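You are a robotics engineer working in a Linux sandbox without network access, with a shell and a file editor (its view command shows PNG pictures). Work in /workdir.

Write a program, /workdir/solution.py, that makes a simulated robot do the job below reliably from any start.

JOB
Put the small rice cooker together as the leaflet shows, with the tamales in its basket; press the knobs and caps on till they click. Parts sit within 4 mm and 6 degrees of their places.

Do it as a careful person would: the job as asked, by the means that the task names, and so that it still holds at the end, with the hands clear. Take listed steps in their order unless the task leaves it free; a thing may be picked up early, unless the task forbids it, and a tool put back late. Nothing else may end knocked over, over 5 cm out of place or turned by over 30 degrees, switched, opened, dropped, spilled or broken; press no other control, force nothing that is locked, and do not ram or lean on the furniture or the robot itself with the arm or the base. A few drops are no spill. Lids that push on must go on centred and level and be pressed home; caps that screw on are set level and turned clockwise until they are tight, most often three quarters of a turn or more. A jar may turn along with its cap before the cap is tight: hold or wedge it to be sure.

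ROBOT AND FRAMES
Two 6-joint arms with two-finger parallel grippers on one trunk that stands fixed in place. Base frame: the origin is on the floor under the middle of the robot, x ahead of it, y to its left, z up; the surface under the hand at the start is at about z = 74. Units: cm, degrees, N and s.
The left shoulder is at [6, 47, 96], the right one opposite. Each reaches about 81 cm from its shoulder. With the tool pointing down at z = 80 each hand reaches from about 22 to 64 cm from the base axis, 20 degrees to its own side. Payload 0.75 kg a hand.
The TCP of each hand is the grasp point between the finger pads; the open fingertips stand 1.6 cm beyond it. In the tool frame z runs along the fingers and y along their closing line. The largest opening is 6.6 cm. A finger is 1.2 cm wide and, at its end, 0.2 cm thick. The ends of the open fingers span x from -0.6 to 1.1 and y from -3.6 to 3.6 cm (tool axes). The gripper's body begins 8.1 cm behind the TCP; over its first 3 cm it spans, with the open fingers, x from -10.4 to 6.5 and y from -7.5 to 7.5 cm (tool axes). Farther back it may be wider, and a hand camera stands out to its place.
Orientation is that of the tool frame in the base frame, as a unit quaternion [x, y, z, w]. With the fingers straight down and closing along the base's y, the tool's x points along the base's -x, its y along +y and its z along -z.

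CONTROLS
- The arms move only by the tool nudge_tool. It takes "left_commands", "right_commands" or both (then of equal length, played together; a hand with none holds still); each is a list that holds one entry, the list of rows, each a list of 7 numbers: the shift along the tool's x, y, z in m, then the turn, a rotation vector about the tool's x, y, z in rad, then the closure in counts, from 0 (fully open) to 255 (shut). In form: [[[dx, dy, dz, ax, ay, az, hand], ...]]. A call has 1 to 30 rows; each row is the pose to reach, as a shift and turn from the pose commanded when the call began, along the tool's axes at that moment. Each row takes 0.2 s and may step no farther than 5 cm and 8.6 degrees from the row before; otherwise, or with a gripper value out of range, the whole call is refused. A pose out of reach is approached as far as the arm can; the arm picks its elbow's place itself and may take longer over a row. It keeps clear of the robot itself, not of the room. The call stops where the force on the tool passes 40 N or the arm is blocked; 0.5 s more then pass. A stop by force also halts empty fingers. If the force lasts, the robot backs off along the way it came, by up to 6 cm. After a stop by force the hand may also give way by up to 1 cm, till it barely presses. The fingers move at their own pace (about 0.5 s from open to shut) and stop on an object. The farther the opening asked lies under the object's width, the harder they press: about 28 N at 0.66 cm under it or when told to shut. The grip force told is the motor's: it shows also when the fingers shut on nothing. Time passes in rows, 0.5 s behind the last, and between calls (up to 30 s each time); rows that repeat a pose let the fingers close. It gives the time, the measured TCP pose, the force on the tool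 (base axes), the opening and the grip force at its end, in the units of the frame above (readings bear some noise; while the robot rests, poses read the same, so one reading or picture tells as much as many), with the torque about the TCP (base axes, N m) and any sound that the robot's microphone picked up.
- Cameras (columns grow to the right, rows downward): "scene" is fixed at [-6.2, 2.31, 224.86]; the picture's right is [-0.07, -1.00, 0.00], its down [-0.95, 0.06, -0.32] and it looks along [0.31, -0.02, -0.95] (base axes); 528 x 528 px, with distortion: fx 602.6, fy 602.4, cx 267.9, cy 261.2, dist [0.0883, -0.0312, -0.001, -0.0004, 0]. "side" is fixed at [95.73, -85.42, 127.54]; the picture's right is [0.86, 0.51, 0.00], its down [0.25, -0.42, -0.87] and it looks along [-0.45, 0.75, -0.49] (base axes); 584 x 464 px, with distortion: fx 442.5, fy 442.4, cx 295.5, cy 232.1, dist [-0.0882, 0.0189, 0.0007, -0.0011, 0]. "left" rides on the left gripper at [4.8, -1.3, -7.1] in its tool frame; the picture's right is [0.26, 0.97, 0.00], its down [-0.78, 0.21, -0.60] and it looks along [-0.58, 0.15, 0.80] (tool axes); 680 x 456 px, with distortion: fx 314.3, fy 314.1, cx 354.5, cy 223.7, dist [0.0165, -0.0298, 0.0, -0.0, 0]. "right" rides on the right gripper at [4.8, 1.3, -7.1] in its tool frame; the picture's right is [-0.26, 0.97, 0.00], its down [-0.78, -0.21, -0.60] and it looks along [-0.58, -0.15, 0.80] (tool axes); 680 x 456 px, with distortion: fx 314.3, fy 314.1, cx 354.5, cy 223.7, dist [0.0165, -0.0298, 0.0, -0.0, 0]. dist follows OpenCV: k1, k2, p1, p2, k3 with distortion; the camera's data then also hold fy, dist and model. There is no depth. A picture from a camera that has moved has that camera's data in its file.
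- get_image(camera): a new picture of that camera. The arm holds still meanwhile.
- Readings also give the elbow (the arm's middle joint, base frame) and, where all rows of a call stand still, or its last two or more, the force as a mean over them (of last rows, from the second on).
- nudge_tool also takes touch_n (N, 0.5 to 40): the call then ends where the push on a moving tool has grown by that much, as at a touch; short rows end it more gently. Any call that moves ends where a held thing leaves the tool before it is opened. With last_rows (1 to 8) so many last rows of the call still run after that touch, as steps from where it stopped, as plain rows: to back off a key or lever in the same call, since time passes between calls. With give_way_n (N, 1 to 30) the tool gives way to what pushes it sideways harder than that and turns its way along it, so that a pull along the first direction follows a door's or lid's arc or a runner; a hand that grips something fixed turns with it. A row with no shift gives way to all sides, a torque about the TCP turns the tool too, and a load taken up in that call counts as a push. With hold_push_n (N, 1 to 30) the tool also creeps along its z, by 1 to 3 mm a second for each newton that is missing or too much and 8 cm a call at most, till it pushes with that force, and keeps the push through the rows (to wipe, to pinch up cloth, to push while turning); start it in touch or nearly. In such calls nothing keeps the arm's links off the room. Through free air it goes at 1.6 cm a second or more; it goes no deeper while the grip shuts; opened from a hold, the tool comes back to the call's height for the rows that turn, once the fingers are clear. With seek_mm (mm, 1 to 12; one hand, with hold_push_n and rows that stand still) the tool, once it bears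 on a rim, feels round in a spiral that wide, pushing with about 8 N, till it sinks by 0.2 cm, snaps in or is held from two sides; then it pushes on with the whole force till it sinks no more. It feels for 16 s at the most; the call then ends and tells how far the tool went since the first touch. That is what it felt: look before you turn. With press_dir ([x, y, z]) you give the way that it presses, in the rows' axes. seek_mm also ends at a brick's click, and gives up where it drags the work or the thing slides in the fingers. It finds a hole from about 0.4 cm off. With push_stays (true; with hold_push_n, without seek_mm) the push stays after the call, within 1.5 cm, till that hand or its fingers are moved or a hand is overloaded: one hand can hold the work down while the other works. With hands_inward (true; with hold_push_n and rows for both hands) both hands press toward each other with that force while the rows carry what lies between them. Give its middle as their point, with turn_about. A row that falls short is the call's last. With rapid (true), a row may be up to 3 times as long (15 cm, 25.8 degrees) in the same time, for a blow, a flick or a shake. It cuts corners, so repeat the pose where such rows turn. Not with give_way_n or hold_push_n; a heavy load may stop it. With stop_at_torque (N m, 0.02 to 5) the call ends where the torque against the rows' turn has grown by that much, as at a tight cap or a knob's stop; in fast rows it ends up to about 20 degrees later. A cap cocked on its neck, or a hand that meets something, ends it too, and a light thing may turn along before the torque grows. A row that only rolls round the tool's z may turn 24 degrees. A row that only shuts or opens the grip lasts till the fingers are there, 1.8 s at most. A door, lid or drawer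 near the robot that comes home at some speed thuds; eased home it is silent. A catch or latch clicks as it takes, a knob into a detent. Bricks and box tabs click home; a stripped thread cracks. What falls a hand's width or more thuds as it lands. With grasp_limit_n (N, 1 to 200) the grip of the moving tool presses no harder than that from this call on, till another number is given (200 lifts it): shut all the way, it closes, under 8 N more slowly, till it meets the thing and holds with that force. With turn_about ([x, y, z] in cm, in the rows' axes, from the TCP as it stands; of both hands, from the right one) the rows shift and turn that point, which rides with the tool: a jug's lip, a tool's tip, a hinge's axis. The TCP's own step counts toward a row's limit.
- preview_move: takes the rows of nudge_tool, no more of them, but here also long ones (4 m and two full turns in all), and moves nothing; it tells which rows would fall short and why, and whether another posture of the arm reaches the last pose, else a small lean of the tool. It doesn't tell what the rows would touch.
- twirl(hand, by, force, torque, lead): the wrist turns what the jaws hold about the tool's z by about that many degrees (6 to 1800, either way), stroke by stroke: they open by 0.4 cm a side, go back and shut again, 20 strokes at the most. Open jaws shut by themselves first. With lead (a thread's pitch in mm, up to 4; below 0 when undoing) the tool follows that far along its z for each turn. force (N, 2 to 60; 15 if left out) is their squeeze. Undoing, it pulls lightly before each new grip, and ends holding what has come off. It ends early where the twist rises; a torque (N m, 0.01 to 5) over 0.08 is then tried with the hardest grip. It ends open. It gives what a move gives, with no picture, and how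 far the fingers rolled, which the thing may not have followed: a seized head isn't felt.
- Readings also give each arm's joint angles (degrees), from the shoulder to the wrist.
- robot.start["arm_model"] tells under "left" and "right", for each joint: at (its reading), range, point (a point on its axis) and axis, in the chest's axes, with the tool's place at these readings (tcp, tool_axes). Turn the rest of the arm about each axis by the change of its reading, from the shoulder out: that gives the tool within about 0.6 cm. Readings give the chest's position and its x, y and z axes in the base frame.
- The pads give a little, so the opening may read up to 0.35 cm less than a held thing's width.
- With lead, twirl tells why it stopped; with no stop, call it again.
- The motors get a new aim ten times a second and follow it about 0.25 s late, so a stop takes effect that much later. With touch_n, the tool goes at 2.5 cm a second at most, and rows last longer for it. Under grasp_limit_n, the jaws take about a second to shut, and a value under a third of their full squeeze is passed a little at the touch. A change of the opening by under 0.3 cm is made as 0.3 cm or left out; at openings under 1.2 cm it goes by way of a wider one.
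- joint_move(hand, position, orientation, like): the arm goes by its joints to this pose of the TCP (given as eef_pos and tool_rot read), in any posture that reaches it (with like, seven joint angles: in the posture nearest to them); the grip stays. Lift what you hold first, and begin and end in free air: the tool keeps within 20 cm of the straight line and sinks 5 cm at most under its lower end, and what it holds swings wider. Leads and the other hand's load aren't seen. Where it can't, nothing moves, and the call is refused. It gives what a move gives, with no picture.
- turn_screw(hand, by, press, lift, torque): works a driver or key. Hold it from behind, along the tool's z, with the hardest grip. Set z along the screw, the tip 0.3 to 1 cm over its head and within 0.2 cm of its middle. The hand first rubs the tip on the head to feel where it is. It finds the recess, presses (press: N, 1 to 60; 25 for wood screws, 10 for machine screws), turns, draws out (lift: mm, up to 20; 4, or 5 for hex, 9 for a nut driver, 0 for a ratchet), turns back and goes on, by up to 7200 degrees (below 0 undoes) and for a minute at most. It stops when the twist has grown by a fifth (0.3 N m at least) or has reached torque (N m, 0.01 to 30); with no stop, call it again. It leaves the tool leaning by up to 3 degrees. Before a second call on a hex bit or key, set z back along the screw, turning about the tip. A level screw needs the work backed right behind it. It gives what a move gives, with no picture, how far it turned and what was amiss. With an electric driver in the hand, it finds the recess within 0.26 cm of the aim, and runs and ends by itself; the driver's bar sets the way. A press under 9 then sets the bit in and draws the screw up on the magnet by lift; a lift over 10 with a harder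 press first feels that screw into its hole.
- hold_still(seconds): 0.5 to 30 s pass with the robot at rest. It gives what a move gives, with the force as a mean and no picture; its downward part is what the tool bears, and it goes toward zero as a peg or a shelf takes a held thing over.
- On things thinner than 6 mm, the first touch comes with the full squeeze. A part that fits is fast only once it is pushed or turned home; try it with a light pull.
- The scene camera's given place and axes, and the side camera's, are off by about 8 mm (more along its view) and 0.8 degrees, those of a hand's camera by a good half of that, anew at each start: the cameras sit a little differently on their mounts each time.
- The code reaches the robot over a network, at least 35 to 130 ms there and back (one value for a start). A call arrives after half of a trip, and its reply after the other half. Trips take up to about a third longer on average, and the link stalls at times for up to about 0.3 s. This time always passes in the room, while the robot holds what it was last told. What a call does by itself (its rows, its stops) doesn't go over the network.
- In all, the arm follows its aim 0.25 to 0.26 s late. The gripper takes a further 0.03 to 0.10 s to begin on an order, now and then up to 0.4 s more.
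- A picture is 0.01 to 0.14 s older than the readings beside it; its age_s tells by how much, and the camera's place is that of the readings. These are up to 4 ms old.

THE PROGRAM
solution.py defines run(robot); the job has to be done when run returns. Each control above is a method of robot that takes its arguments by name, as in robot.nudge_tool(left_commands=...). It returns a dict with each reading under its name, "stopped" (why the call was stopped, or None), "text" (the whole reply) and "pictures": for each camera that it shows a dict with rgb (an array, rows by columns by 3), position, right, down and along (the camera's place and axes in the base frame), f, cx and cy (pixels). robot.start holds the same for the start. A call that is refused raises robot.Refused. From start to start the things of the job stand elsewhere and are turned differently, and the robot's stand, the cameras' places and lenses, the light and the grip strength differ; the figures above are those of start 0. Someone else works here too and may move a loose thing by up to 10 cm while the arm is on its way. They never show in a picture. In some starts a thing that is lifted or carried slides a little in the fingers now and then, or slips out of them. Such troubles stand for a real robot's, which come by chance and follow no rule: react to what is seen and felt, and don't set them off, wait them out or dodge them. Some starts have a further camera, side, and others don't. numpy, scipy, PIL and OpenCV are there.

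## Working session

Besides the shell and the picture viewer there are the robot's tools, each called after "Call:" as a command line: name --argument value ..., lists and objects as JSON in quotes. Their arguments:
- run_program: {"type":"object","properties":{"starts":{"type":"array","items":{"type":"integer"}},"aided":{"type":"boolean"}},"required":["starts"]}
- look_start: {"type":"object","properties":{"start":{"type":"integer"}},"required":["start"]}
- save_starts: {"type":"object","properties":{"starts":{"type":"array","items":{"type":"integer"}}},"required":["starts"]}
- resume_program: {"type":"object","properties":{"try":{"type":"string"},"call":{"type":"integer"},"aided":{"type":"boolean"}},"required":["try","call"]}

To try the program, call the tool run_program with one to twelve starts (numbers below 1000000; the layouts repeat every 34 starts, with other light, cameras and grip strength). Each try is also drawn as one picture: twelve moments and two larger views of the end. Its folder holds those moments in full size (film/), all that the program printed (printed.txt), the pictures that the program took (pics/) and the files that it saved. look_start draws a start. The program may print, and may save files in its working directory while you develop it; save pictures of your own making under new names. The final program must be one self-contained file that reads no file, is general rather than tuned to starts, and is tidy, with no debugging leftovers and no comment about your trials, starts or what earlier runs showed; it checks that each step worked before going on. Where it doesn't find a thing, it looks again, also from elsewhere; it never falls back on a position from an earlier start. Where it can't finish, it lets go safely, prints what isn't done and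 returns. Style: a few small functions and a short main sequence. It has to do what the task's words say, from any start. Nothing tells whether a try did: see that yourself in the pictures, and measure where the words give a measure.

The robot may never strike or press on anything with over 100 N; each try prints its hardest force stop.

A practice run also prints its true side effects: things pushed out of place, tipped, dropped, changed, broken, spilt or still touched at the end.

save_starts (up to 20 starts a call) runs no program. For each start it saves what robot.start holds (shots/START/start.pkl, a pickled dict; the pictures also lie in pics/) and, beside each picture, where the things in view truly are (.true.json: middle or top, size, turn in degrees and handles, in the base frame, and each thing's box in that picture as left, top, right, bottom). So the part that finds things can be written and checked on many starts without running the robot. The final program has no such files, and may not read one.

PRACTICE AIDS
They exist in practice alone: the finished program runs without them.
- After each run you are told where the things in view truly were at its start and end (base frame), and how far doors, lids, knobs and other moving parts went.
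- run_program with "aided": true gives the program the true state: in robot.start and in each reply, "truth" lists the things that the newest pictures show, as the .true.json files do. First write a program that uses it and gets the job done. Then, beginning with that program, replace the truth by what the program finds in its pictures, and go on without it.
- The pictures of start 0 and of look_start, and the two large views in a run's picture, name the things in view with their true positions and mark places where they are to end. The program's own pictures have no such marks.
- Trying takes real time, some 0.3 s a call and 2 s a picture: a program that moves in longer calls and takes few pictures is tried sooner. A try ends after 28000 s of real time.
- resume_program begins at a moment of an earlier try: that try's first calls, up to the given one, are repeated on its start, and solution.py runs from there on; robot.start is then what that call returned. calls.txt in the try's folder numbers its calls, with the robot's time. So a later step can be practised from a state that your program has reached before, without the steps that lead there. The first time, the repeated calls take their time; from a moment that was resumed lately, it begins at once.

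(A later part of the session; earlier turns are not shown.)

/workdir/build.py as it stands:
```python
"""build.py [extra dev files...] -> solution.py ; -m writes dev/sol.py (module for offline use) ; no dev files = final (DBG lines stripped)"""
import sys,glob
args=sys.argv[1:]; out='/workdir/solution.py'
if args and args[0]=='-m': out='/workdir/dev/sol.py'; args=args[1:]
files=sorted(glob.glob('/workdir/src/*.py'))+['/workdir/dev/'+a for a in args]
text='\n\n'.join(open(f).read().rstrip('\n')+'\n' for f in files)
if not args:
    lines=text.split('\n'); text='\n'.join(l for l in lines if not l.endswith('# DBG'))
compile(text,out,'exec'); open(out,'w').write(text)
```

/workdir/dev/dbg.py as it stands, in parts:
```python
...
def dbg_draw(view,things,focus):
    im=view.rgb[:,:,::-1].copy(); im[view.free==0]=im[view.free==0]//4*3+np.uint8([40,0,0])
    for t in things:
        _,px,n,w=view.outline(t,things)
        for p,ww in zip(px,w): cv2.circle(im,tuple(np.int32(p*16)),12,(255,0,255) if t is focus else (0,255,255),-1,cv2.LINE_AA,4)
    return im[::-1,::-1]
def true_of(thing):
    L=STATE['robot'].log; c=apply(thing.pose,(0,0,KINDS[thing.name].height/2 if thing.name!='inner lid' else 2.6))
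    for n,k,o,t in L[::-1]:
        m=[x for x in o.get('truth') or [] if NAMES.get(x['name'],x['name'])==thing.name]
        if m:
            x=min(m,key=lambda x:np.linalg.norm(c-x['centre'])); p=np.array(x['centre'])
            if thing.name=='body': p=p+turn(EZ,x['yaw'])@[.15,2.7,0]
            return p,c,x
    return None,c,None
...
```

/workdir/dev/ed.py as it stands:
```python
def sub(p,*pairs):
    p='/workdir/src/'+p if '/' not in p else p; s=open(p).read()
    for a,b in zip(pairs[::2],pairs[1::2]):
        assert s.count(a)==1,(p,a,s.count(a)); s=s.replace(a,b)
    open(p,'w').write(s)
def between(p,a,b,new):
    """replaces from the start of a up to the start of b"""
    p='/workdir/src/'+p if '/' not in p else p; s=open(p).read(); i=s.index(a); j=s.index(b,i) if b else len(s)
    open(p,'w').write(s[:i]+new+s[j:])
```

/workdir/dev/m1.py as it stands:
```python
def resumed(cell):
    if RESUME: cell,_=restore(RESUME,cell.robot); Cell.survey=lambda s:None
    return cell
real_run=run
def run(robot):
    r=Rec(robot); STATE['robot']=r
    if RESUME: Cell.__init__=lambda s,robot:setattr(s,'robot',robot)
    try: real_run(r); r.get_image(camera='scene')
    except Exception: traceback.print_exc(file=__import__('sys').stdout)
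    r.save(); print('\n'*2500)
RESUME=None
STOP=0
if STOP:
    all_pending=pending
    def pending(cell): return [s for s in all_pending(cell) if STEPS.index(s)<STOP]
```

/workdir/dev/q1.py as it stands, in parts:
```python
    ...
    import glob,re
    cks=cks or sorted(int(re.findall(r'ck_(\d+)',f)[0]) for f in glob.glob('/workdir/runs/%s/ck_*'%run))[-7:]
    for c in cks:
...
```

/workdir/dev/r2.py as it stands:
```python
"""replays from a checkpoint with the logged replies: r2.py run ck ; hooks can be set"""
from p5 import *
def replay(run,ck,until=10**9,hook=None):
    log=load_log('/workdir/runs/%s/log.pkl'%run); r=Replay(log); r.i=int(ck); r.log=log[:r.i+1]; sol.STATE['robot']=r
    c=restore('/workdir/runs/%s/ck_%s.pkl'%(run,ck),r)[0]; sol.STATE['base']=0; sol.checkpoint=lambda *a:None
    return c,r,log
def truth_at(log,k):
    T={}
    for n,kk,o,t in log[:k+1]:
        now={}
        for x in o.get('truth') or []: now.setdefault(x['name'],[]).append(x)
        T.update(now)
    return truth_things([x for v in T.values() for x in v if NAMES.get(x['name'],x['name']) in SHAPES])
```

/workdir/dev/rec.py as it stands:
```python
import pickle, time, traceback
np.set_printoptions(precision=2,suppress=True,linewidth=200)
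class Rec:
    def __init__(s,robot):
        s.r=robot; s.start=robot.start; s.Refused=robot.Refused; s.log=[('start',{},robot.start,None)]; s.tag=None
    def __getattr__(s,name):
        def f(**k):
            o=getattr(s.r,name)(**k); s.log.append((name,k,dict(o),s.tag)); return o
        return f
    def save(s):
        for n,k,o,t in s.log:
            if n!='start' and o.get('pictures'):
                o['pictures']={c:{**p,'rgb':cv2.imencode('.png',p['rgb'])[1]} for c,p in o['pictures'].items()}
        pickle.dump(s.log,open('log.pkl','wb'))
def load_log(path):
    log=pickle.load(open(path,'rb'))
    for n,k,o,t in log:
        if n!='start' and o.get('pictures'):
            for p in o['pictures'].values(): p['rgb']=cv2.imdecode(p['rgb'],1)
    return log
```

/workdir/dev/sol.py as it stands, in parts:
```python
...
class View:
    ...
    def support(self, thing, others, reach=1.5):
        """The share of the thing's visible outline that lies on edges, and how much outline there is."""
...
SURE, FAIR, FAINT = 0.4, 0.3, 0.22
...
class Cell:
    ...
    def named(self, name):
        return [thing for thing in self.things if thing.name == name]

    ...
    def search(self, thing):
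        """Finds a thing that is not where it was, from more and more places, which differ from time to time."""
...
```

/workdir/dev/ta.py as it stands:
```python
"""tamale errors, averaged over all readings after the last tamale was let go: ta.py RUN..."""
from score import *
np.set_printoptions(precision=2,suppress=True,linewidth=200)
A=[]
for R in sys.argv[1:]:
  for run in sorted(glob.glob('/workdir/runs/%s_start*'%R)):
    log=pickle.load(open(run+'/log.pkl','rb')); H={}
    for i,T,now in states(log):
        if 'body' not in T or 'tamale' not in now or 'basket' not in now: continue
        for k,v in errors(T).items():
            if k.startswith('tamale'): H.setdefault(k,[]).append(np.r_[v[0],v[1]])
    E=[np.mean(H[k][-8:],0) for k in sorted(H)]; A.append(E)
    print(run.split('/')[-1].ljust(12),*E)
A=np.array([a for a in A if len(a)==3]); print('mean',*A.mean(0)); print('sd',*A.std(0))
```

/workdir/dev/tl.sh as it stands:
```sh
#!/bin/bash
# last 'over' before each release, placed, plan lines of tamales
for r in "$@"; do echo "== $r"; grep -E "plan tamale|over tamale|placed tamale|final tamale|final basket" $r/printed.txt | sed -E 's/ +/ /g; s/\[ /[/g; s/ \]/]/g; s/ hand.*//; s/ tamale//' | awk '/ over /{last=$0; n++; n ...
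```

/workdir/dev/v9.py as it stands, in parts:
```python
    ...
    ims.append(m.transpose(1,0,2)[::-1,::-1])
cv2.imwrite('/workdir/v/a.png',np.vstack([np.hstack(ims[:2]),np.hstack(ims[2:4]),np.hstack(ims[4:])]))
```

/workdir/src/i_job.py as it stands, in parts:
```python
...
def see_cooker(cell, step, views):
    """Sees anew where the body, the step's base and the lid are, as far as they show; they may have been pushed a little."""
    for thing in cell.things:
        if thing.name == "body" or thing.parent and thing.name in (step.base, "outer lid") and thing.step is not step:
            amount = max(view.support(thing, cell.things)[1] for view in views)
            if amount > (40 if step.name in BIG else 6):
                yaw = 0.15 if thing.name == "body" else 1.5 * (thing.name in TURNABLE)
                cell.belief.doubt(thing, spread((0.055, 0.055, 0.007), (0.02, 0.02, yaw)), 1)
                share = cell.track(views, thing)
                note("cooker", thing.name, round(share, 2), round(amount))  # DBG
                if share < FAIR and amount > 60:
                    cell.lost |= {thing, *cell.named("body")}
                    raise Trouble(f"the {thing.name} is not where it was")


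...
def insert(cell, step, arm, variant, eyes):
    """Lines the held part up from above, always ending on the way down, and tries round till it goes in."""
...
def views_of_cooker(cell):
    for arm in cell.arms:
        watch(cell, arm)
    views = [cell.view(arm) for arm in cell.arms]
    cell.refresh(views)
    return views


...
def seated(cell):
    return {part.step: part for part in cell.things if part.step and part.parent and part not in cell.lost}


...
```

```bash
cd /workdir; python build.py -m rec.py dbg.py; cd dev; cat > q6.py <<'E'
from r2 import *
run='026_start207'
log=load_log('/workdir/runs/%s/log.pkl'%run)
cks=sorted(int(f.split('ck_')[1][:-4]) for f in glob.glob('/workdir/runs/%s/ck_*'%run)); print(cks)
c,r,log=replay(run,cks[-1])
sol.note=lambda *a:None
views=views_of_cooker(c)
for p in seated(c).values(): print(p.name,[np.round(v.support(p,c.things,2.5),2) for v in views])
im=np.hstack([dbg_draw(v,c.things,c.named('inner lid')[0]) for v in views]); cv2.imwrite('/workdir/v/a.png',im)
E
OMP_NUM_THREADS=1 python q6.py
```

```text
[37, 61, 87, 124, 154, 183, 208, 237, 266, 287, 340, 362, 368, 397, 436, 467, 510, 534, 558, 586, 609, 633, 667]
basket [array([ 0.76, 50.  ]), array([ 0.64, 39.  ])]
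pot [array([0.72, 5.  ]), array([0.46, 4.  ])]
outer lid [array([  0.78, 140.  ]), array([  0.61, 110.  ])]
inner lid [array([0., 0.]), array([0., 0.])]
drip cup [array([ 0.72, 92.  ]), array([ 0.77, 75.  ])]
vent cap [array([ 0.66, 30.5 ]), array([ 0.82, 47.5 ])]
button cap [array([ 0.81, 45.5 ]), array([ 0.82, 29.  ])]
float valve [array([ 0.81, 45.5 ]), array([ 0.68, 45.5 ])]
paddle holder [array([ 0.74, 55.5 ]), array([ 0.76, 62.  ])]
lid knob [array([ 0.69, 70.  ]), array([ 0.65, 70.  ])]
paddle [array([ 0.56, 19.  ]), array([ 0.63, 75.  ])]
timer knob [array([ 0.67, 47.  ]), array([ 0.71, 47.5 ])]
tamale [array([0., 0.]), array([0., 0.])]
tamale [array([0., 0.]), array([0., 0.])]
tamale [array([0., 0.]), array([0., 0.])]
```

View /workdir/v/a.png

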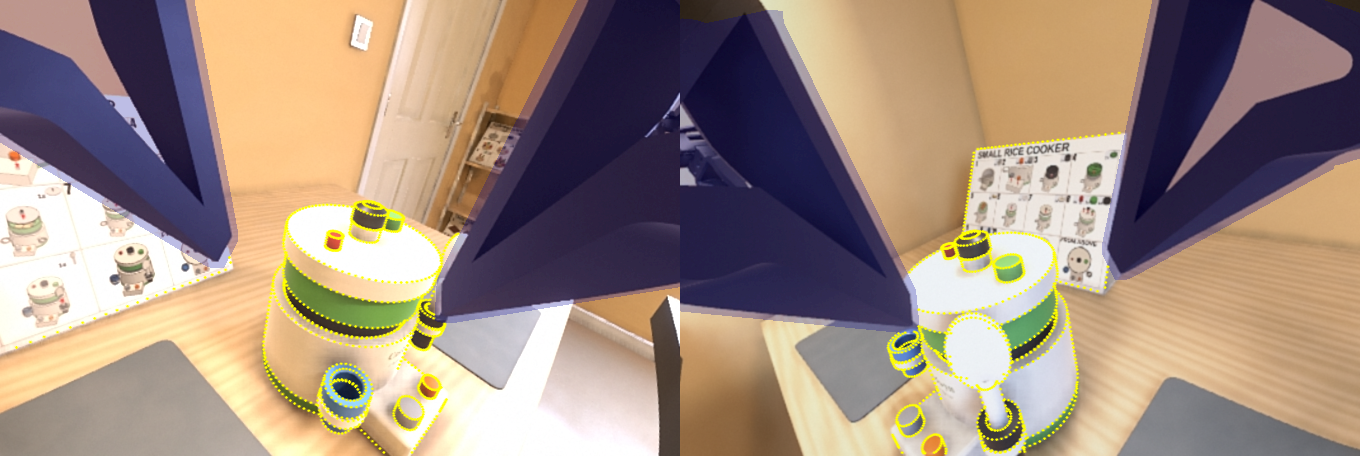

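```bash
cd /workdir; python - <<'E'
import sys; sys.path.insert(0,'dev')
from ed import *
sub('i_job.py','share < FAIR and amount > 60','share < FAIR and amount > 80')
E
dev/tl.sh runs/026_start207 runs/026_start208 | cut -c1-150; cd dev; python ta.py 026
```

```text
== runs/026_start207
[154] final basket 0.55 off [-0.04 -0.1 -0.02] t0.1 y0.7 | err [-0.03 -0.12 0.01] T0 dy0 z8.6
[154] plan left 3.94 True tilt 35.0 lean 14.0 0.2 1.3 roll 0.0
   3x[179] over 0.00/0.13 off [0.16 0.12 0.23] t14.3 y0.4 | err [0.02 0.08 -0.09] T15 dy-0 z1.1
[183] final 0.78 off [0.23 0.2 -0.03] t0.2 y1.0 | err [0.05 0.04 -0.13] T0 dy0 z1.2
[183] plan left 4.09 True engaged tilt 37.0 lean 0.0 0.4 1.3 roll 14.0
   3x[204] over 0.00/0.10 off [0.16 0.13 0.37] t0.7 y0.8 | err [0.23 0.17 -0.02] T1 dy-0 z1.6
[208] final 0.54 off [0.17 0.13 -0.04] t0.3 y0.1 | err [0.28 0.06 -0.13] T0 dy0 z1.2
[208] plan left 1.8 True tilt 25.0 lean 0.0 0.4 -0.9 roll 0.0
   3x[233] over 0.00/0.17 off [0.09 0.15 0.38] t0.1 y0.7 | err [-0.1 0. -0.13] T0 dy-0 z1.6
[237] final 0.63 off [0.22 0.11 -0.01] t0.3 y0.2 | err [0.01 -0.03 -0.12] T0 dy0 z1.2
[237] plan left 4.28 True engaged tilt 33.0 lean 0.0 0.4 1.2 roll 14.0
   4x[262] over 0.00/0.09 off [0.23 0.01 0.74] t0.4 y0.5 | err [-0.09 0.05 -0.15] T2 dy0 z2.0
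[266] final 0.61 off [0.25 0.01 -0.03] t0.3 y0.5 | err [-0.04 0.05 -0.12] T0 dy-0 z1.2
[266] plan left 2.39 True engaged tilt 25.0 lean 0.0 0.4 -0.9 roll 0.0
   2x[283] over 0.00/0.16 off [-0.06 0.14 0.38] t0.4 y0.2 | err [0.02 -0.12 -0.14] T1 dy0 z1.6
[287] final 0.51 off [-0.09 0.15 -0.01] t0.3 y0.2 | err [-0.02 -0.1 -0.13] T0 dy-0 z1.2
[287] plan left 1.79 True tilt 35.0 lean 0.0 0.4 1.3 roll 0.0
   9x[336] over 0.00/0.09 off [0.15 0.23 0.53] t0.3 y0.1 | err [0.06 0.02 -0.17] T1 dy-0 z1.8
[340] final 0.64 off [0.11 0.23 -0.02] t0.3 y0.1 | err [0.01 0.02 -0.12] T0 dy0 z1.2
[340] plan left 4.69 True engaged tilt 30.0 lean 0.0 0.4 2.2 roll 0.0
   2x[358] over 0.00/0.08 off [0.07 -0. 0.42] t0.3 y0.2 | err [0.08 -0.01 -0.18] T0 dy0 z1.7
[362] final 0.50 off [0.03 0.01 -0.01] t0.3 y0.1 | err [0.03 0. -0.11] T0 dy-0 z1.2
== runs/026_start208
[307] final basket 0.33 off [0.06 -0. -0.01] t0.2 y0.4 | err [0.05 -0.04 0.02] T0 dy-0 z8.6
[307] plan left 3.42 True tilt 37.0 lean 0.0 0.4 1.3 roll 14.0
   4x[335] over 0.00/0.12 off [0.18 -0.04 0.55] t0.2 y0.3 | err [0.08 0.09 -0.13] T3 dy-0 z1.8
[339] final 1.11 off [0.17 -0.42 -0.04] t0.3 y0.2 | err [0.06 0.02 -0.12] T0 dy-1 z1.2
[339] plan left 4.96 True engaged tilt 36.0 lean 7.0 0.2 1.3 roll 7.0
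   3x[360] over 0.00/0.11 off [0.06 -0.04 0.05] t7.5 y0.2 | err [0.04 0.05 -0.15] T14 dy0 z1.1
[364] final 0.49 off [0.06 0.02 -0.05] t0.3 y0.1 | err [0.09 -0.05 -0.13] T0 dy-1 z1.2
[364] plan left 1.11 True tilt 20.0 lean 0.0 0.4 -1.0 roll 0.0
   4x[392] over 0.00/0.21 off [0.17 0.13 0.53] t0.6 y0.1 | err [-0.09 -0.13 -0.19] T1 dy-2 z1.8
[396] final 0.61 off [0.21 0.12 -0.] t0.3 y0.9 | err [-0.04 -0.13 -0.12] T0 dy-1 z1.2
[396] plan left 1.16 True tilt 30.0 lean 0.0 0.4 1.2 roll 0.0
   4x[424] over 0.00/0.06 off [0.09 0.15 0.42] t0.2 y0.1 | err [-0.01 -0.06 -0.18] T1 dy-1 z1.6
[428] final 0.68 off [0.22 0.16 -0.02] t0.4 y0.8 | err [0.01 -0.05 -0.12] T0 dy-1 z1.2
[428] plan left 1.46 True engaged tilt 20.0 lean 0.0 0.4 -1.0 roll 0.0
   2x[445] over 0.00/0.20 off [0.1 0.23 0.34] t0.8 y0.2 | err [0.03 -0.13 -0.18] T1 dy-0 z1.5
[449] final 0.58 off [0.07 0.22 -0.01] t0.4 y0.3 | err [0.02 -0.13 -0.13] T0 dy-0 z1.2
[449] plan left 3.03 True engaged tilt 25.0 lean 0.0 0.4 2.1 roll 0.0
   2x[467] over 0.00/0.11 off [-0.01 0.12 0.19] t0.0 y0.1 | err [0.09 -0.1 -0.11] T1 dy-1 z1.4
[471] final 0.66 off [-0.08 0.17 -0.02] t0.4 y0.2 | err [0.02 -0.04 -0.12] T0 dy-1 z1.2
026_start204 [ 0.03  0.04  0.   -1.  ] [-0.  -0.1  0.  -1. ] [-0.03 -0.14  0.    0.  ]
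026_start205 [-0.    0.24  0.    0.  ] [-0.1  0.2  0.   1. ] [0.   0.26 0.   0.  ]
026_start207 [-0.17  0.14  0.    0.  ] [-0.2  0.   0.   0. ] [ 0.17 -0.04  0.    0.  ]
026_start208 [-0.07  0.34  0.   -1.  ] [-0.2  0.2  0.   0. ] [-0.02  0.06  0.    0.  ]
026_start209 [0.04 0.14 0.   0.  ] [0.1 0.  0.  1. ] [-0.05  0.06  0.    0.  ]
026_start210 [-0.11  0.02  0.    0.  ] [-0.17 -0.1   0.    1.  ] [-0.1  -0.26  0.    1.  ]
026_start211 [ 0.02 -0.12  0.    0.  ] [-0.02 -0.1   0.    0.  ] [ 0.05 -0.1   0.    1.  ]
026_start212 [-0.01  0.03 -0.1   1.  ] [ 0.   0.  -0.1  1. ] [-0.2   0.06 -0.1   1.  ]
mean [-0.03  0.1  -0.01 -0.12] [-0.07  0.01 -0.01  0.38] [-0.02 -0.01 -0.01  0.38]
sd [0.07 0.13 0.03 0.6 ] [0.1  0.12 0.03 0.7 ] [0.1  0.15 0.03 0.48]
```

```bash
cd /workdir; python - <<'E'
import glob,re,numpy as np
for tag in ('placed tamale','final basket','placed outer lid','placed pot','placed inner lid'):
  A=[]
  for f in sorted(glob.glob('runs/02[346]_*/printed.txt')):
    E=[]
    for l in open(f):
        if tag in l and 'err' in l: E.append([float(x) for x in re.search(r'err \[([^\]]*)\]',l).group(1).split()])
    if E: A.append(np.mean(E,0)); 
    if E and 'tam' in tag: print(f[5:18],len(E),np.mean(E,0).round(2),np.std(E,0).round(2))
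  print(tag,np.mean(A,0).round(3),np.std(A,0).round(3))
E
grep -n "tamale" src/b_shapes.py; sed -n '/"basket"/,+6p' src/b_shapes.py | head -30
```

```text
023_start100/ 18 [-0.02 -0.01 -0.14] [0.08 0.04 0.02]
023_start104/ 6 [-0.    0.08 -0.16] [0.03 0.05 0.03]
023_start81/p 6 [ 0.07 -0.03 -0.16] [0.04 0.04 0.02]
023_start82/p 7 [-0.02  0.02 -0.15] [0.03 0.04 0.03]
023_start83/p 6 [ 0.1   0.   -0.15] [0.03 0.03 0.02]
023_start93/p 8 [ 0.05  0.04 -0.18] [0.08 0.04 0.03]
023_start94/p 14 [ 0.04 -0.01 -0.15] [0.07 0.05 0.02]
023_start95/p 14 [ 0.06  0.02 -0.16] [0.06 0.05 0.02]
024_start139/ 15 [ 0.12 -0.04 -0.16] [0.05 0.05 0.03]
024_start150/ 10 [ 0.05 -0.07 -0.15] [0.03 0.04 0.03]
024_start160/ 8 [ 0.1  -0.01 -0.17] [0.03 0.06 0.03]
024_start161/ 10 [ 0.03  0.03 -0.16] [0.06 0.03 0.02]
024_start162/ 12 [ 0.06 -0.03 -0.16] [0.06 0.07 0.03]
024_start163/ 11 [ 0.06 -0.   -0.17] [0.06 0.05 0.03]
024_start167/ 11 [-0.02  0.   -0.15] [0.03 0.05 0.03]
024_start168/ 6 [ 0.01 -0.03 -0.17] [0.04 0.04 0.03]
026_start204/ 8 [ 0.1   0.02 -0.16] [0.03 0.07 0.03]
026_start205/ 12 [ 0.05 -0.01 -0.16] [0.14 0.03 0.02]
026_start207/ 14 [ 0.04  0.01 -0.14] [0.07 0.06 0.02]
026_start208/ 13 [ 0.02 -0.05 -0.15] [0.03 0.05 0.02]
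026_start209/ 6 [ 0.02 -0.02 -0.16] [0.08 0.07 0.01]
026_start210/ 12 [ 0.07  0.04 -0.16] [0.03 0.04 0.04]
026_start211/ 18 [ 0.    0.07 -0.17] [0.1  0.09 0.04]
026_start212/ 9 [ 0.09  0.08 -0.16] [0.07 0.04 0.04]
placed tamale [ 0.045  0.004 -0.158] [0.041 0.038 0.009]
final basket [ 0.003 -0.068  0.019] [0.091 0.055 0.01 ]
placed outer lid [ 0.016 -0.001 -0.803] [0.058 0.049 0.012]
placed pot [ 0.037  0.048 -0.038] [0.052 0.047 0.023]
placed inner lid [0.001 0.044 0.057] [0.056 0.047 0.02 ]
132:def tamale_shape():
187:    "tamale": tamale_shape(), "paddle": paddle_shape(), "leaflet": leaflet_shape(),
    "body": body_shape(), "pot": pot_shape(), "basket": basket_shape(), "outer lid": outer_lid_shape(),
    "inner lid": Shape().tube(8.42, 0.77, 0.98, rounding=0.05).tube(0.8, 1.0, 4.2).tube(0.53, 4.2, 5.2),
    "drip cup": Shape().tube(2.29, 3.18, 4.8, 1.65).tube(1.68, 0, 3.18),
    "paddle holder": Shape().tube(1.99, 4.45, 6.1, 1.13).tube(1.42, 0, 4.45),
    "float valve": Shape().tube(0.79, 1.22, 2.7).tube(0.4, 0, 1.22, rounding=0.04),
    "lid knob": Shape().tube(1.9, 0, 1.79).rim(1.05, 2.2, 1, 1, 0.02),
    "vent cap": Shape().tube(1.45, 0, 1.7, rounding=0.12),
```

```bash
cd /workdir; python build.py rec.py dbg.py m1.py
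```

```text
(no output)
```

Call:
run_program --starts '[208,213,214,215,216,220,221,222]' --aided true

```text
start 208: the program ran to its end; ended at 975 s after 619 calls; force stops 0; side effects: none; picture: runs/027_start208/film.png
truly, at the start (base frame, cm): small cooker body middle [57.4, 4.3, 79.7], turned -91.0 degrees; small inner pot middle [65.4, 27.0, 79.1], turned -90.0 degrees; steamer basket middle [67.9, -25.4, 76.9], turned -93.0 degrees; tamale middle [43.1, 23.5, 75.5], turned -90.0 degrees; tamale middle [48.2, 23.5, 75.5], turned -90.0 degrees; tamale middle [53.3, 23.5, 75.5], turned -90.0 degrees; inner lid middle [46.9, -41.2, 77.0], turned 172.0 degrees; outer lid middle [50.0, 40.4, 76.4], turned -90.0 degrees; float valve middle [59.0, 56.5, 75.3], turned 179.0 degrees; drip cup middle [38.8, -21.6, 76.4], turned -138.0 degrees; paddle holder middle [40.8, 0.0, 77.0], turned -166.0 degrees; rice paddle middle [67.7, -46.8, 82.9], turned 54.0 degrees; lid knob middle [68.9, 54.5, 75.1], turned 43.0 degrees; vent cap middle [74.7, -39.5, 75.2], turned 137.0 degrees; timer knob middle [40.1, -6.2, 74.9], turned 74.0 degrees; button cap middle [39.5, 15.5, 74.8], turned 12.0 degrees
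truly, at the end (base frame, cm): small cooker body middle [54.3, 8.5, 79.7], turned -93.0 degrees; small inner pot middle [56.8, 8.3, 82.7], turned -172.0 degrees; steamer basket middle [56.6, 8.4, 89.1], turned -92.0 degrees; tamale middle [52.7, 8.6, 89.0], turned -92.0 degrees; tamale middle [60.9, 8.1, 89.0], turned 88.0 degrees; tamale middle [56.8, 8.4, 89.0], turned -92.0 degrees; inner lid middle [56.7, 8.4, 93.5], turned -42.0 degrees; outer lid middle [56.8, 8.4, 93.1], turned -93.0 degrees; float valve middle [57.1, 13.9, 93.6], turned 85.0 degrees; drip cup middle [49.1, 17.9, 81.6], turned 142.0 degrees; paddle holder middle [48.1, -0.7, 80.9], turned 149.0 degrees; rice paddle middle [48.1, -0.8, 86.9], turned 131.0 degrees; lid knob middle [56.7, 8.4, 96.2], turned -50.0 degrees; vent cap middle [56.5, 2.9, 94.4], turned -138.0 degrees; timer knob middle [44.2, 11.5, 78.9], turned -21.0 degrees; button cap middle [43.9, 6.3, 78.8], turned -42.0 degrees

start 213: the program ran to its end; ended at 730 s after 472 calls; force stops 0; side effects: none; picture: runs/027_start213/film.png
truly, at the start (base frame, cm): small cooker body middle [48.7, -0.4, 79.7], turned -88.0 degrees; small inner pot middle [54.4, 23.7, 79.1], turned -87.0 degrees; steamer basket middle [56.4, -25.1, 76.9], turned -88.0 degrees; tamale middle [31.2, 0.1, 75.1], turned -59.0 degrees; tamale middle [37.4, 19.4, 75.5], turned -87.0 degrees; tamale middle [42.5, 19.6, 75.5], turned -87.0 degrees; inner lid middle [46.3, -47.8, 77.0], turned -136.0 degrees; outer lid middle [38.4, 36.4, 76.4], turned -87.0 degrees; float valve middle [54.5, 45.1, 75.7], turned -26.0 degrees; drip cup middle [31.8, -9.1, 76.4], turned -85.0 degrees; paddle holder middle [42.2, -17.3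, 77.4], turned -94.0 degrees; rice paddle middle [68.2, -54.7, 82.5], turned -58.0 degrees; lid knob middle [60.7, 43.4, 75.5], turned 27.0 degrees; vent cap middle [28.8, -32.9, 74.8], turned -153.0 degrees; timer knob middle [34.2, -25.6, 75.3], turned -100.0 degrees; button cap middle [56.1, 35.7, 75.2], turned -85.0 degrees
truly, at the end (base frame, cm): small cooker body middle [48.7, -0.4, 79.7], turned -88.0 degrees; small inner pot middle [51.3, -0.3, 82.7], turned -175.0 degrees; steamer basket middle [51.2, -0.4, 89.1], turned -87.0 degrees; tamale middle [47.1, -0.6, 89.0], turned -87.0 degrees; tamale middle [51.3, -0.5, 89.0], turned -87.0 degrees; tamale middle [55.4, -0.5, 89.0], turned -87.0 degrees; inner lid middle [51.2, -0.4, 93.5], turned -173.0 degrees; outer lid middle [51.1, -0.3, 93.1], turned -88.0 degrees; float valve middle [50.9, 5.2, 93.6], turned -14.0 degrees; drip cup middle [42.6, 8.5, 81.6], turned -132.0 degrees; paddle holder middle [43.3, -10.1, 80.9], turned 178.0 degrees; rice paddle middle [43.4, -10.2, 86.9], turned -41.0 degrees; lid knob middle [51.2, -0.4, 96.2], turned -61.0 degrees; vent cap middle [51.3, -5.8, 94.4], turned 149.0 degrees; timer knob middle [38.4, 1.7, 78.9], turned 173.0 degrees; button cap middle [38.6, -3.5, 78.8], turned -72.0 degrees

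start 214: the program ran to its end; ended at 921 s after 608 calls; force stops 0; side effects: none; picture: runs/027_start214/film.png
truly, at the start (base frame, cm): small cooker body middle [49.6, 3.2, 79.7], turned -172.0 degrees; small inner pot middle [55.4, 27.0, 79.1], turned -90.0 degrees; steamer basket middle [55.2, -21.2, 76.9], turned -90.0 degrees; tamale middle [33.1, 23.5, 75.5], turned -90.0 degrees; tamale middle [38.2, 23.5, 75.5], turned -90.0 degrees; tamale middle [43.3, 23.5, 75.5], turned -90.0 degrees; inner lid middle [35.5, -35.7, 77.0], turned 95.0 degrees; outer lid middle [40.0, 40.4, 76.4], turned -90.0 degrees; float valve middle [58.7, 56.9, 75.3], turned 135.0 degrees; drip cup middle [37.4, -14.9, 76.8], turned -14.0 degrees; paddle holder middle [30.9, -4.9, 77.0], turned -156.0 degrees; rice paddle middle [69.9, -19.0, 82.5], turned -154.0 degrees; lid knob middle [52.0, 54.7, 75.1], turned 46.0 degrees; vent cap middle [53.8, -46.1, 74.8], turned -141.0 degrees; timer knob middle [31.3, -14.2, 75.3], turned 56.0 degrees; button cap middle [61.4, 40.4, 75.2], turned 177.0 degrees
truly, at the end (base frame, cm): small cooker body middle [46.0, 4.7, 79.7], turned -86.0 degrees; small inner pot middle [48.6, 4.7, 82.7], turned -179.0 degrees; steamer basket middle [48.4, 4.7, 89.1], turned -86.0 degrees; tamale middle [44.4, 4.5, 89.0], turned -86.0 degrees; tamale middle [52.8, 5.1, 89.0], turned -85.0 degrees; tamale middle [48.5, 4.7, 89.0], turned -85.0 degrees; inner lid middle [48.5, 4.6, 93.5], turned 50.0 degrees; outer lid middle [48.6, 4.5, 93.1], turned -87.0 degrees; float valve middle [48.2, 10.0, 93.6], turned 58.0 degrees; drip cup middle [39.8, 13.5, 81.6], turned -60.0 degrees; paddle holder middle [40.9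, -5.2, 80.9], turned 124.0 degrees; rice paddle middle [41.0, -5.3, 86.9], turned -38.0 degrees; lid knob middle [48.5, 4.6, 96.2], turned -41.0 degrees; vent cap middle [48.9, -0.9, 94.4], turned 151.0 degrees; timer knob middle [35.7, 6.5, 78.9], turned 79.0 degrees; button cap middle [36.0, 1.3, 78.8], turned -169.0 degrees

start 215: the program ran to its end; ended at 963 s after 629 calls; force stops 0; side effects: none; picture: runs/027_start215/film.png
truly, at the start (base frame, cm): small cooker body middle [48.5, -0.1, 79.7], turned -88.0 degrees; small inner pot middle [55.4, 22.0, 79.1], turned -90.0 degrees; steamer basket middle [55.6, -30.0, 76.9], turned -89.0 degrees; tamale middle [30.3, -2.6, 75.1], turned -128.0 degrees; tamale middle [38.2, 18.5, 75.5], turned -90.0 degrees; tamale middle [43.3, 18.5, 75.5], turned -90.0 degrees; inner lid middle [40.6, -53.2, 77.0], turned -104.0 degrees; outer lid middle [40.0, 35.4, 76.4], turned -90.0 degrees; float valve middle [67.7, 41.9, 75.3], turned -36.0 degrees; drip cup middle [29.6, -33.5, 76.4], turned -145.0 degrees; paddle holder middle [41.1, -36.6, 77.4], turned -40.0 degrees; rice paddle middle [62.0, -51.1, 82.9], turned -5.0 degrees; lid knob middle [56.0, 39.3, 75.5], turned 25.0 degrees; vent cap middle [65.6, -45.1, 75.1], turned -167.0 degrees; timer knob middle [40.6, -26.0, 75.3], turned 110.0 degrees; button cap middle [52.1, 48.4, 74.8], turned 16.0 degrees
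truly, at the end (base frame, cm): small cooker body middle [48.5, -0.1, 79.7], turned -88.0 degrees; small inner pot middle [51.2, -0.1, 82.7], turned -178.0 degrees; steamer basket middle [51.2, -0.1, 89.1], turned -89.0 degrees; tamale middle [55.4, 0.1, 89.0], turned -88.0 degrees; tamale middle [51.2, -0.2, 89.0], turned -89.0 degrees; tamale middle [46.8, -0.1, 89.0], turned -88.0 degrees; inner lid middle [51.1, -0.2, 93.5], turned 33.0 degrees; outer lid middle [51.1, -0.1, 93.1], turned -90.0 degrees; float valve middle [51.1, 5.3, 93.6], turned -84.0 degrees; drip cup middle [42.6, 8.9, 81.6], turned 88.0 degrees; paddle holder middle [43.2, -9.8, 80.9], turned -125.0 degrees; rice paddle middle [43.2, -9.8, 86.9], turned 140.0 degrees; lid knob middle [51.1, -0.2, 96.2], turned 28.0 degrees; vent cap middle [51.0, -5.6, 94.4], turned -103.0 degrees; timer knob middle [38.2, 2.0, 78.9], turned 21.0 degrees; button cap middle [38.4, -3.2, 78.8], turned -72.0 degrees

start 216: the program ran to its end; ended at 1073 s after 690 calls; force stops 0; side effects: none; picture: runs/027_start216/film.png
truly, at the start (base frame, cm): small cooker body middle [53.7, 2.5, 79.7], turned -89.0 degrees; small inner pot middle [60.4, 27.0, 79.1], turned -90.0 degrees; steamer basket middle [72.1, -22.0, 76.8], turned 178.0 degrees; tamale middle [33.8, 25.6, 75.1], turned 101.0 degrees; tamale middle [45.9, 32.3, 75.5], turned 18.0 degrees; tamale middle [48.3, 23.5, 75.5], turned -90.0 degrees; inner lid middle [40.3, -40.4, 77.0], turned -81.0 degrees; outer lid middle [45.3, 50.0, 76.4], turned 169.0 degrees; float valve middle [71.4, 16.8, 75.3], turned 143.0 degrees; drip cup middle [39.2, -21.8, 76.8], turned -90.0 degrees; paddle holder middle [59.4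, -19.5, 77.4], turned 157.0 degrees; rice paddle middle [70.4, -47.9, 82.5], turned -155.0 degrees; lid knob middle [67.9, 55.9, 75.1], turned 142.0 degrees; vent cap middle [60.1, -47.5, 74.8], turned -98.0 degrees; timer knob middle [37.3, -1.4, 74.9], turned -33.0 degrees; button cap middle [60.5, 42.9, 75.2], turned -4.0 degrees
truly, at the end (base frame, cm): small cooker body middle [49.6, 6.2, 79.7], turned -101.0 degrees; small inner pot middle [52.1, 5.8, 82.7], turned 160.0 degrees; steamer basket middle [52.2, 5.8, 89.1], turned -101.0 degrees; tamale middle [52.1, 5.7, 89.0], turned 79.0 degrees; tamale middle [56.4, 4.9, 89.0], turned -102.0 degrees; tamale middle [48.1, 6.5, 89.0], turned -101.0 degrees; inner lid middle [52.2, 5.7, 93.5], turned 37.0 degrees; outer lid middle [52.2, 5.7, 93.1], turned -103.0 degrees; float valve middle [53.3, 11.1, 93.6], turned -144.0 degrees; drip cup middle [45.9, 16.4, 81.6], turned 168.0 degrees; paddle holder middle [42.1, -2.0, 80.9], turned 79.0 degrees; rice paddle middle [42.2, -2.1, 86.9], turned -54.0 degrees; lid knob middle [52.2, 5.7, 96.2], turned 42.0 degrees; vent cap middle [51.0, 0.4, 94.4], turned -140.0 degrees; timer knob middle [40.1, 10.6, 78.9], turned -114.0 degrees; button cap middle [39.0, 5.5, 78.8], turned -35.0 degrees

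start 220: the program ran to its end; ended at 810 s after 506 calls; force stops 0; side effects: none; picture: runs/027_start220/film.png
truly, at the start (base frame, cm): small cooker body middle [53.9, 2.5, 79.7], turned -84.0 degrees; small inner pot middle [58.4, 26.5, 79.1], turned -91.0 degrees; steamer basket middle [67.5, -29.8, 76.9], turned 60.0 degrees; tamale middle [36.3, 22.6, 75.5], turned -86.0 degrees; tamale middle [41.2, 23.2, 75.5], turned -91.0 degrees; tamale middle [46.3, 23.1, 75.5], turned -91.0 degrees; inner lid middle [41.0, -37.1, 77.0], turned -164.0 degrees; outer lid middle [38.6, 44.6, 76.3], turned 6.0 degrees; float valve middle [65.9, 52.0, 75.3], turned -88.0 degrees; drip cup middle [34.5, 6.4, 76.4], turned -122.0 degrees; paddle holder middle [36.3, -6.8, 77.0], turned 68.0 degrees; rice paddle middle [74.5, -47.1, 82.5], turned 164.0 degrees; lid knob middle [58.8, 48.8, 75.5], turned 103.0 degrees; vent cap middle [66.1, -53.4, 74.8], turned -37.0 degrees; timer knob middle [33.5, -13.0, 74.9], turned -154.0 degrees; button cap middle [66.6, 38.9, 75.2], turned -166.0 degrees
truly, at the end (base frame, cm): small cooker body middle [48.0, 3.8, 79.7], turned -56.0 degrees; small inner pot middle [50.3, 5.2, 82.7], turned -146.0 degrees; steamer basket middle [50.3, 5.2, 89.1], turned 124.0 degrees; tamale middle [53.7, 7.6, 89.0], turned -59.0 degrees; tamale middle [50.1, 5.2, 89.0], turned -56.0 degrees; inner lid middle [50.2, 5.3, 93.5], turned -49.0 degrees; outer lid middle [50.2, 5.4, 93.1], turned -56.0 degrees; float valve middle [47.1, 10.0, 93.6], turned -145.0 degrees; drip cup middle [38.1, 8.2, 81.6], turned -178.0 degrees; paddle holder middle [48.5, -7.2, 80.9], turned 13.0 degrees; rice paddle middle [48.4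, -7.2, 86.9], turned 172.0 degrees; lid knob middle [50.2, 5.3, 96.2], turned -42.0 degrees; vent cap middle [53.3, 0.8, 94.4], turned -42.0 degrees; timer knob middle [38.2, 0.1, 78.9], turned 151.0 degrees; button cap middle [41.1, -4.2, 78.8], turned -136.0 degrees; pot mat middle [50.5, 33.6, 74.7], turned -91.0 degrees

start 221: the program ran to its end; ended at 1476 s after 842 calls; force stops 0; side effects: none; picture: runs/027_start221/film.png
truly, at the start (base frame, cm): small cooker body middle [50.4, 9.3, 79.7], turned 91.0 degrees; small inner pot middle [57.3, 31.5, 79.1], turned -89.0 degrees; steamer basket middle [55.2, -16.2, 76.9], turned -90.0 degrees; tamale middle [35.1, 27.7, 75.5], turned -89.0 degrees; tamale middle [40.2, 27.7, 75.5], turned -89.0 degrees; tamale middle [45.3, 27.8, 75.5], turned -89.0 degrees; inner lid middle [36.1, -36.5, 77.0], turned 179.0 degrees; outer lid middle [41.7, 44.7, 76.4], turned -89.0 degrees; float valve middle [59.4, 41.4, 75.7], turned -150.0 degrees; drip cup middle [29.9, -16.6, 76.6], turned 128.0 degrees; paddle holder middle [31.6, 17.3, 77.0], turned 131.0 degrees; rice paddle middle [70.3, -38.3, 82.5], turned 146.0 degrees; lid knob middle [60.8, 55.1, 75.4], turned 133.0 degrees; vent cap middle [52.3, -47.5, 74.8], turned -27.0 degrees; timer knob middle [32.2, 9.9, 74.9], turned -119.0 degrees; button cap middle [54.9, 44.3, 75.2], turned -89.0 degrees
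truly, at the end (base frame, cm): small cooker body middle [45.7, 6.5, 79.7], turned -13.0 degrees; small inner pot middle [51.7, 31.5, 80.3], turned -88.0 degrees; steamer basket middle [55.2, -16.2, 76.9], turned -90.0 degrees; tamale middle [35.1, 27.7, 75.5], turned -89.0 degrees; tamale middle [40.2, 27.7, 75.5], turned -89.0 degrees; tamale middle [45.3, 27.8, 75.5], turned -90.0 degrees; inner lid middle [36.1, -36.5, 77.0], turned 179.0 degrees; outer lid middle [41.7, 44.7, 76.4], turned -89.0 degrees; float valve middle [59.4, 41.4, 75.7], turned -150.0 degrees; drip cup middle [29.9, -16.6, 76.6], turned 128.0 degrees; paddle holder middle [31.6, 17.3, 77.0], turned 131.0 degrees; rice paddle middle [70.3, -38.3, 82.5], turned 146.0 degrees; lid knob middle [60.8, 55.1, 75.4], turned 133.0 degrees; vent cap middle [52.3, -47.5, 74.8], turned -27.0 degrees; timer knob middle [41.0, -2.8, 78.9], turned -111.0 degrees; button cap middle [46.0, -4.0, 78.8], turned -108.0 degrees

start 222: the program ran to its end; ended at 759 s after 463 calls; force stops 0; side effects: none; picture: runs/027_start222/film.png
truly, at the start (base frame, cm): small cooker body middle [47.4, 8.1, 79.7], turned -90.0 degrees; small inner pot middle [55.4, 32.0, 79.1], turned -90.0 degrees; steamer basket middle [56.9, -18.5, 76.9], turned -172.0 degrees; tamale middle [30.2, 22.2, 75.4], turned -122.0 degrees; tamale middle [32.2, 31.1, 75.5], turned 164.0 degrees; tamale middle [43.2, 30.2, 75.5], turned -91.0 degrees; inner lid middle [37.6, -29.7, 77.0], turned -90.0 degrees; outer lid middle [40.0, 45.4, 76.4], turned -90.0 degrees; float valve middle [66.4, 47.8, 75.3], turned -164.0 degrees; drip cup middle [33.7, -11.7, 76.8], turned 60.0 degrees; paddle holder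 middle [41.2, -8.8, 77.4], turned 77.0 degrees; rice paddle middle [71.9, -40.3, 82.5], turned 51.0 degrees; vent cap middle [76.3, -33.1, 74.8], turned 117.0 degrees; timer knob middle [31.3, 14.0, 74.9], turned -160.0 degrees; button cap middle [28.0, 42.0, 74.8], turned 1.0 degrees; lid mat middle [45.4, -22.9, 75.9], turned -90.0 degrees
truly, at the end (base frame, cm): small cooker body middle [47.4, 8.1, 79.7], turned -90.0 degrees; small inner pot middle [50.1, 7.9, 82.7], turned 178.0 degrees; steamer basket middle [50.1, 8.0, 89.1], turned -90.0 degrees; tamale middle [45.9, 7.9, 89.0], turned -90.0 degrees; tamale middle [50.1, 8.0, 89.0], turned -90.0 degrees; tamale middle [54.2, 7.9, 89.0], turned -90.0 degrees; inner lid middle [50.0, 7.9, 93.5], turned -158.0 degrees; outer lid middle [50.0, 7.9, 93.1], turned -90.0 degrees; float valve middle [49.9, 13.3, 93.6], turned 175.0 degrees; drip cup middle [33.7, -11.7, 76.8], turned 60.0 degrees; paddle holder middle [41.2, -8.8, 77.4], turned 77.0 degrees; rice paddle middle [71.9, -40.3, 82.5], turned 51.0 degrees; lid knob middle [59.6, 55.6, 75.4], turned 128.0 degrees; vent cap middle [81.9, -41.2, 74.8], turned 115.0 degrees; timer knob middle [37.2, 10.5, 78.9], turned 111.0 degrees; button cap middle [37.2, 5.3, 78.8], turned 113.0 degrees
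```

```bash
cd /workdir; cd dev; OMP_NUM_THREADS=1 python score.py 027; cd ..; grep TROUBLE runs/027_*/printed.txt | cut -c10-150 | awk '{k=$0; sub(/:\[[0-9]+\]/,"",k); c[k]++; if(c[k]<3) print}'; grep -E 'plan|stand|TROUBLE|search' runs/027_start221/printed.txt | sed 's/np.float64//' | cut -c1-150 | head -50
```

```text
208  15 ta1 1.6/T180 ta1 3.4 pae 1.0/-3
213  15 ta1 3.2
214  15 
215  15 
216  15 pot 2.9
220  15 ta1 1.2/-3
221  2 
222  10 
start208/printed.txt:[219] TROUBLE the left arm was stopped: stopped in row 6 (left hand): the held thing left the tool; the commanded pose i
start213/printed.txt:[245] TROUBLE no arm can take the tamale to its place
start215/printed.txt:[314] TROUBLE the right arm was stopped: stopped in row 6 (right hand): the held thing left the tool; the commanded pose
start215/printed.txt:[369] TROUBLE the left arm was stopped: stopped in row 5 (left hand): the held thing left the tool; the commanded pose i
start221/printed.txt:[181] TROUBLE the left arm was stopped: stopped in row 6 (left hand): the held thing left the tool; the commanded pose i
start221/printed.txt:[219] TROUBLE the pot is nowhere to be seen
start221/printed.txt:[262] TROUBLE the pot is not where it was
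start221/printed.txt:[296] TROUBLE the pot is nowhere to be seen
start221/printed.txt:[467] TROUBLE the pot is not where it was
start222/printed.txt:[332] TROUBLE the vent cap is not where it was
start222/printed.txt:[340] TROUBLE no arm can take the vent cap to its place
start222/printed.txt:[346] TROUBLE no arm can take the vent cap to its place
[37] stand [46.28  6.52] -44.0 []
[37] plan body left 0.0 (array([46.,  7.]), (-44.0))  tilt 20.0 lean 0.0 -4.1 -8.0 roll 0.0
[57] stand [46.22  4.16] -72.0 []
[57] plan body left 0.0 (array([46.,  4.]), (-72.0))  tilt 20.0 lean 0.0 -4.0 -8.4 roll 0.0
[78] stand [45.95  3.62] -69.0 []
[78] plan body left 0.0 (array([46.,  4.]), (-69.0))  tilt 20.0 lean 0.0 -4.0 -8.4 roll 0.0
[98] plan timer knob right 0.07 True  tilt 25.0 lean 0.0 -0.0 -0.1 roll 0.0
[126] plan button cap left 2.25 (array([34., -2.]), (0.0))  tilt 0.0 lean 0.0 -3.8 0.1 roll 0.0
[146] plan button cap right 0.0 True  tilt 20.0 lean 0.0 0.0 -0.0 roll 0.0
[170] plan pot left 0.0 True  tilt 20.0 lean 0.0 0.4 -6.4 roll 0.0
[181] TROUBLE the left arm was stopped: stopped in row 6 (left hand): the held thing left the tool; the commanded pose is now the measured one
[191] search pot 2 0.24
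[195] search pot 4 0.28
[206] search pot 8 0.25
[219] search pot 14 0.25
[219] TROUBLE the pot is nowhere to be seen
[226] search pot 2 0.33
[230] search pot 4 0.35
[241] search pot 8 0.33
[255] search pot 14 0.32
[255] plan pot left 0.05 True  tilt 30.0 lean 0.0 0.4 -6.5 roll 0.0
[262] TROUBLE the pot is not where it was
[271] search pot 2 0.31
[275] search pot 4 0.29
[284] search pot 8 0.27
[296] search pot 14 0.27
[296] TROUBLE the pot is nowhere to be seen
[303] search pot 2 0.32
[307] search pot 4 0.29
[317] search pot 8 0.3
[330] search pot 14 0.3
[330] TROUBLE the pot is nowhere to be seen
[337] search pot 2 0.29
[341] search pot 4 0.27
[350] search pot 8 0.26
[362] search pot 14 0.26
[362] TROUBLE the pot is nowhere to be seen
[369] search pot 2 0.25
[373] search pot 4 0.28
[382] search pot 8 0.26
[394] search pot 14 0.26
[394] TROUBLE the pot is nowhere to be seen
[401] search pot 2 0.24
[405] search pot 4 0.27
[415] search pot 8 0.29
[428] search pot 14 0.27
[428] TROUBLE the pot is nowhere to be seen
[435] search pot 2 0.24
[439] search pot 4 0.24
[449] search pot 8 0.31
```

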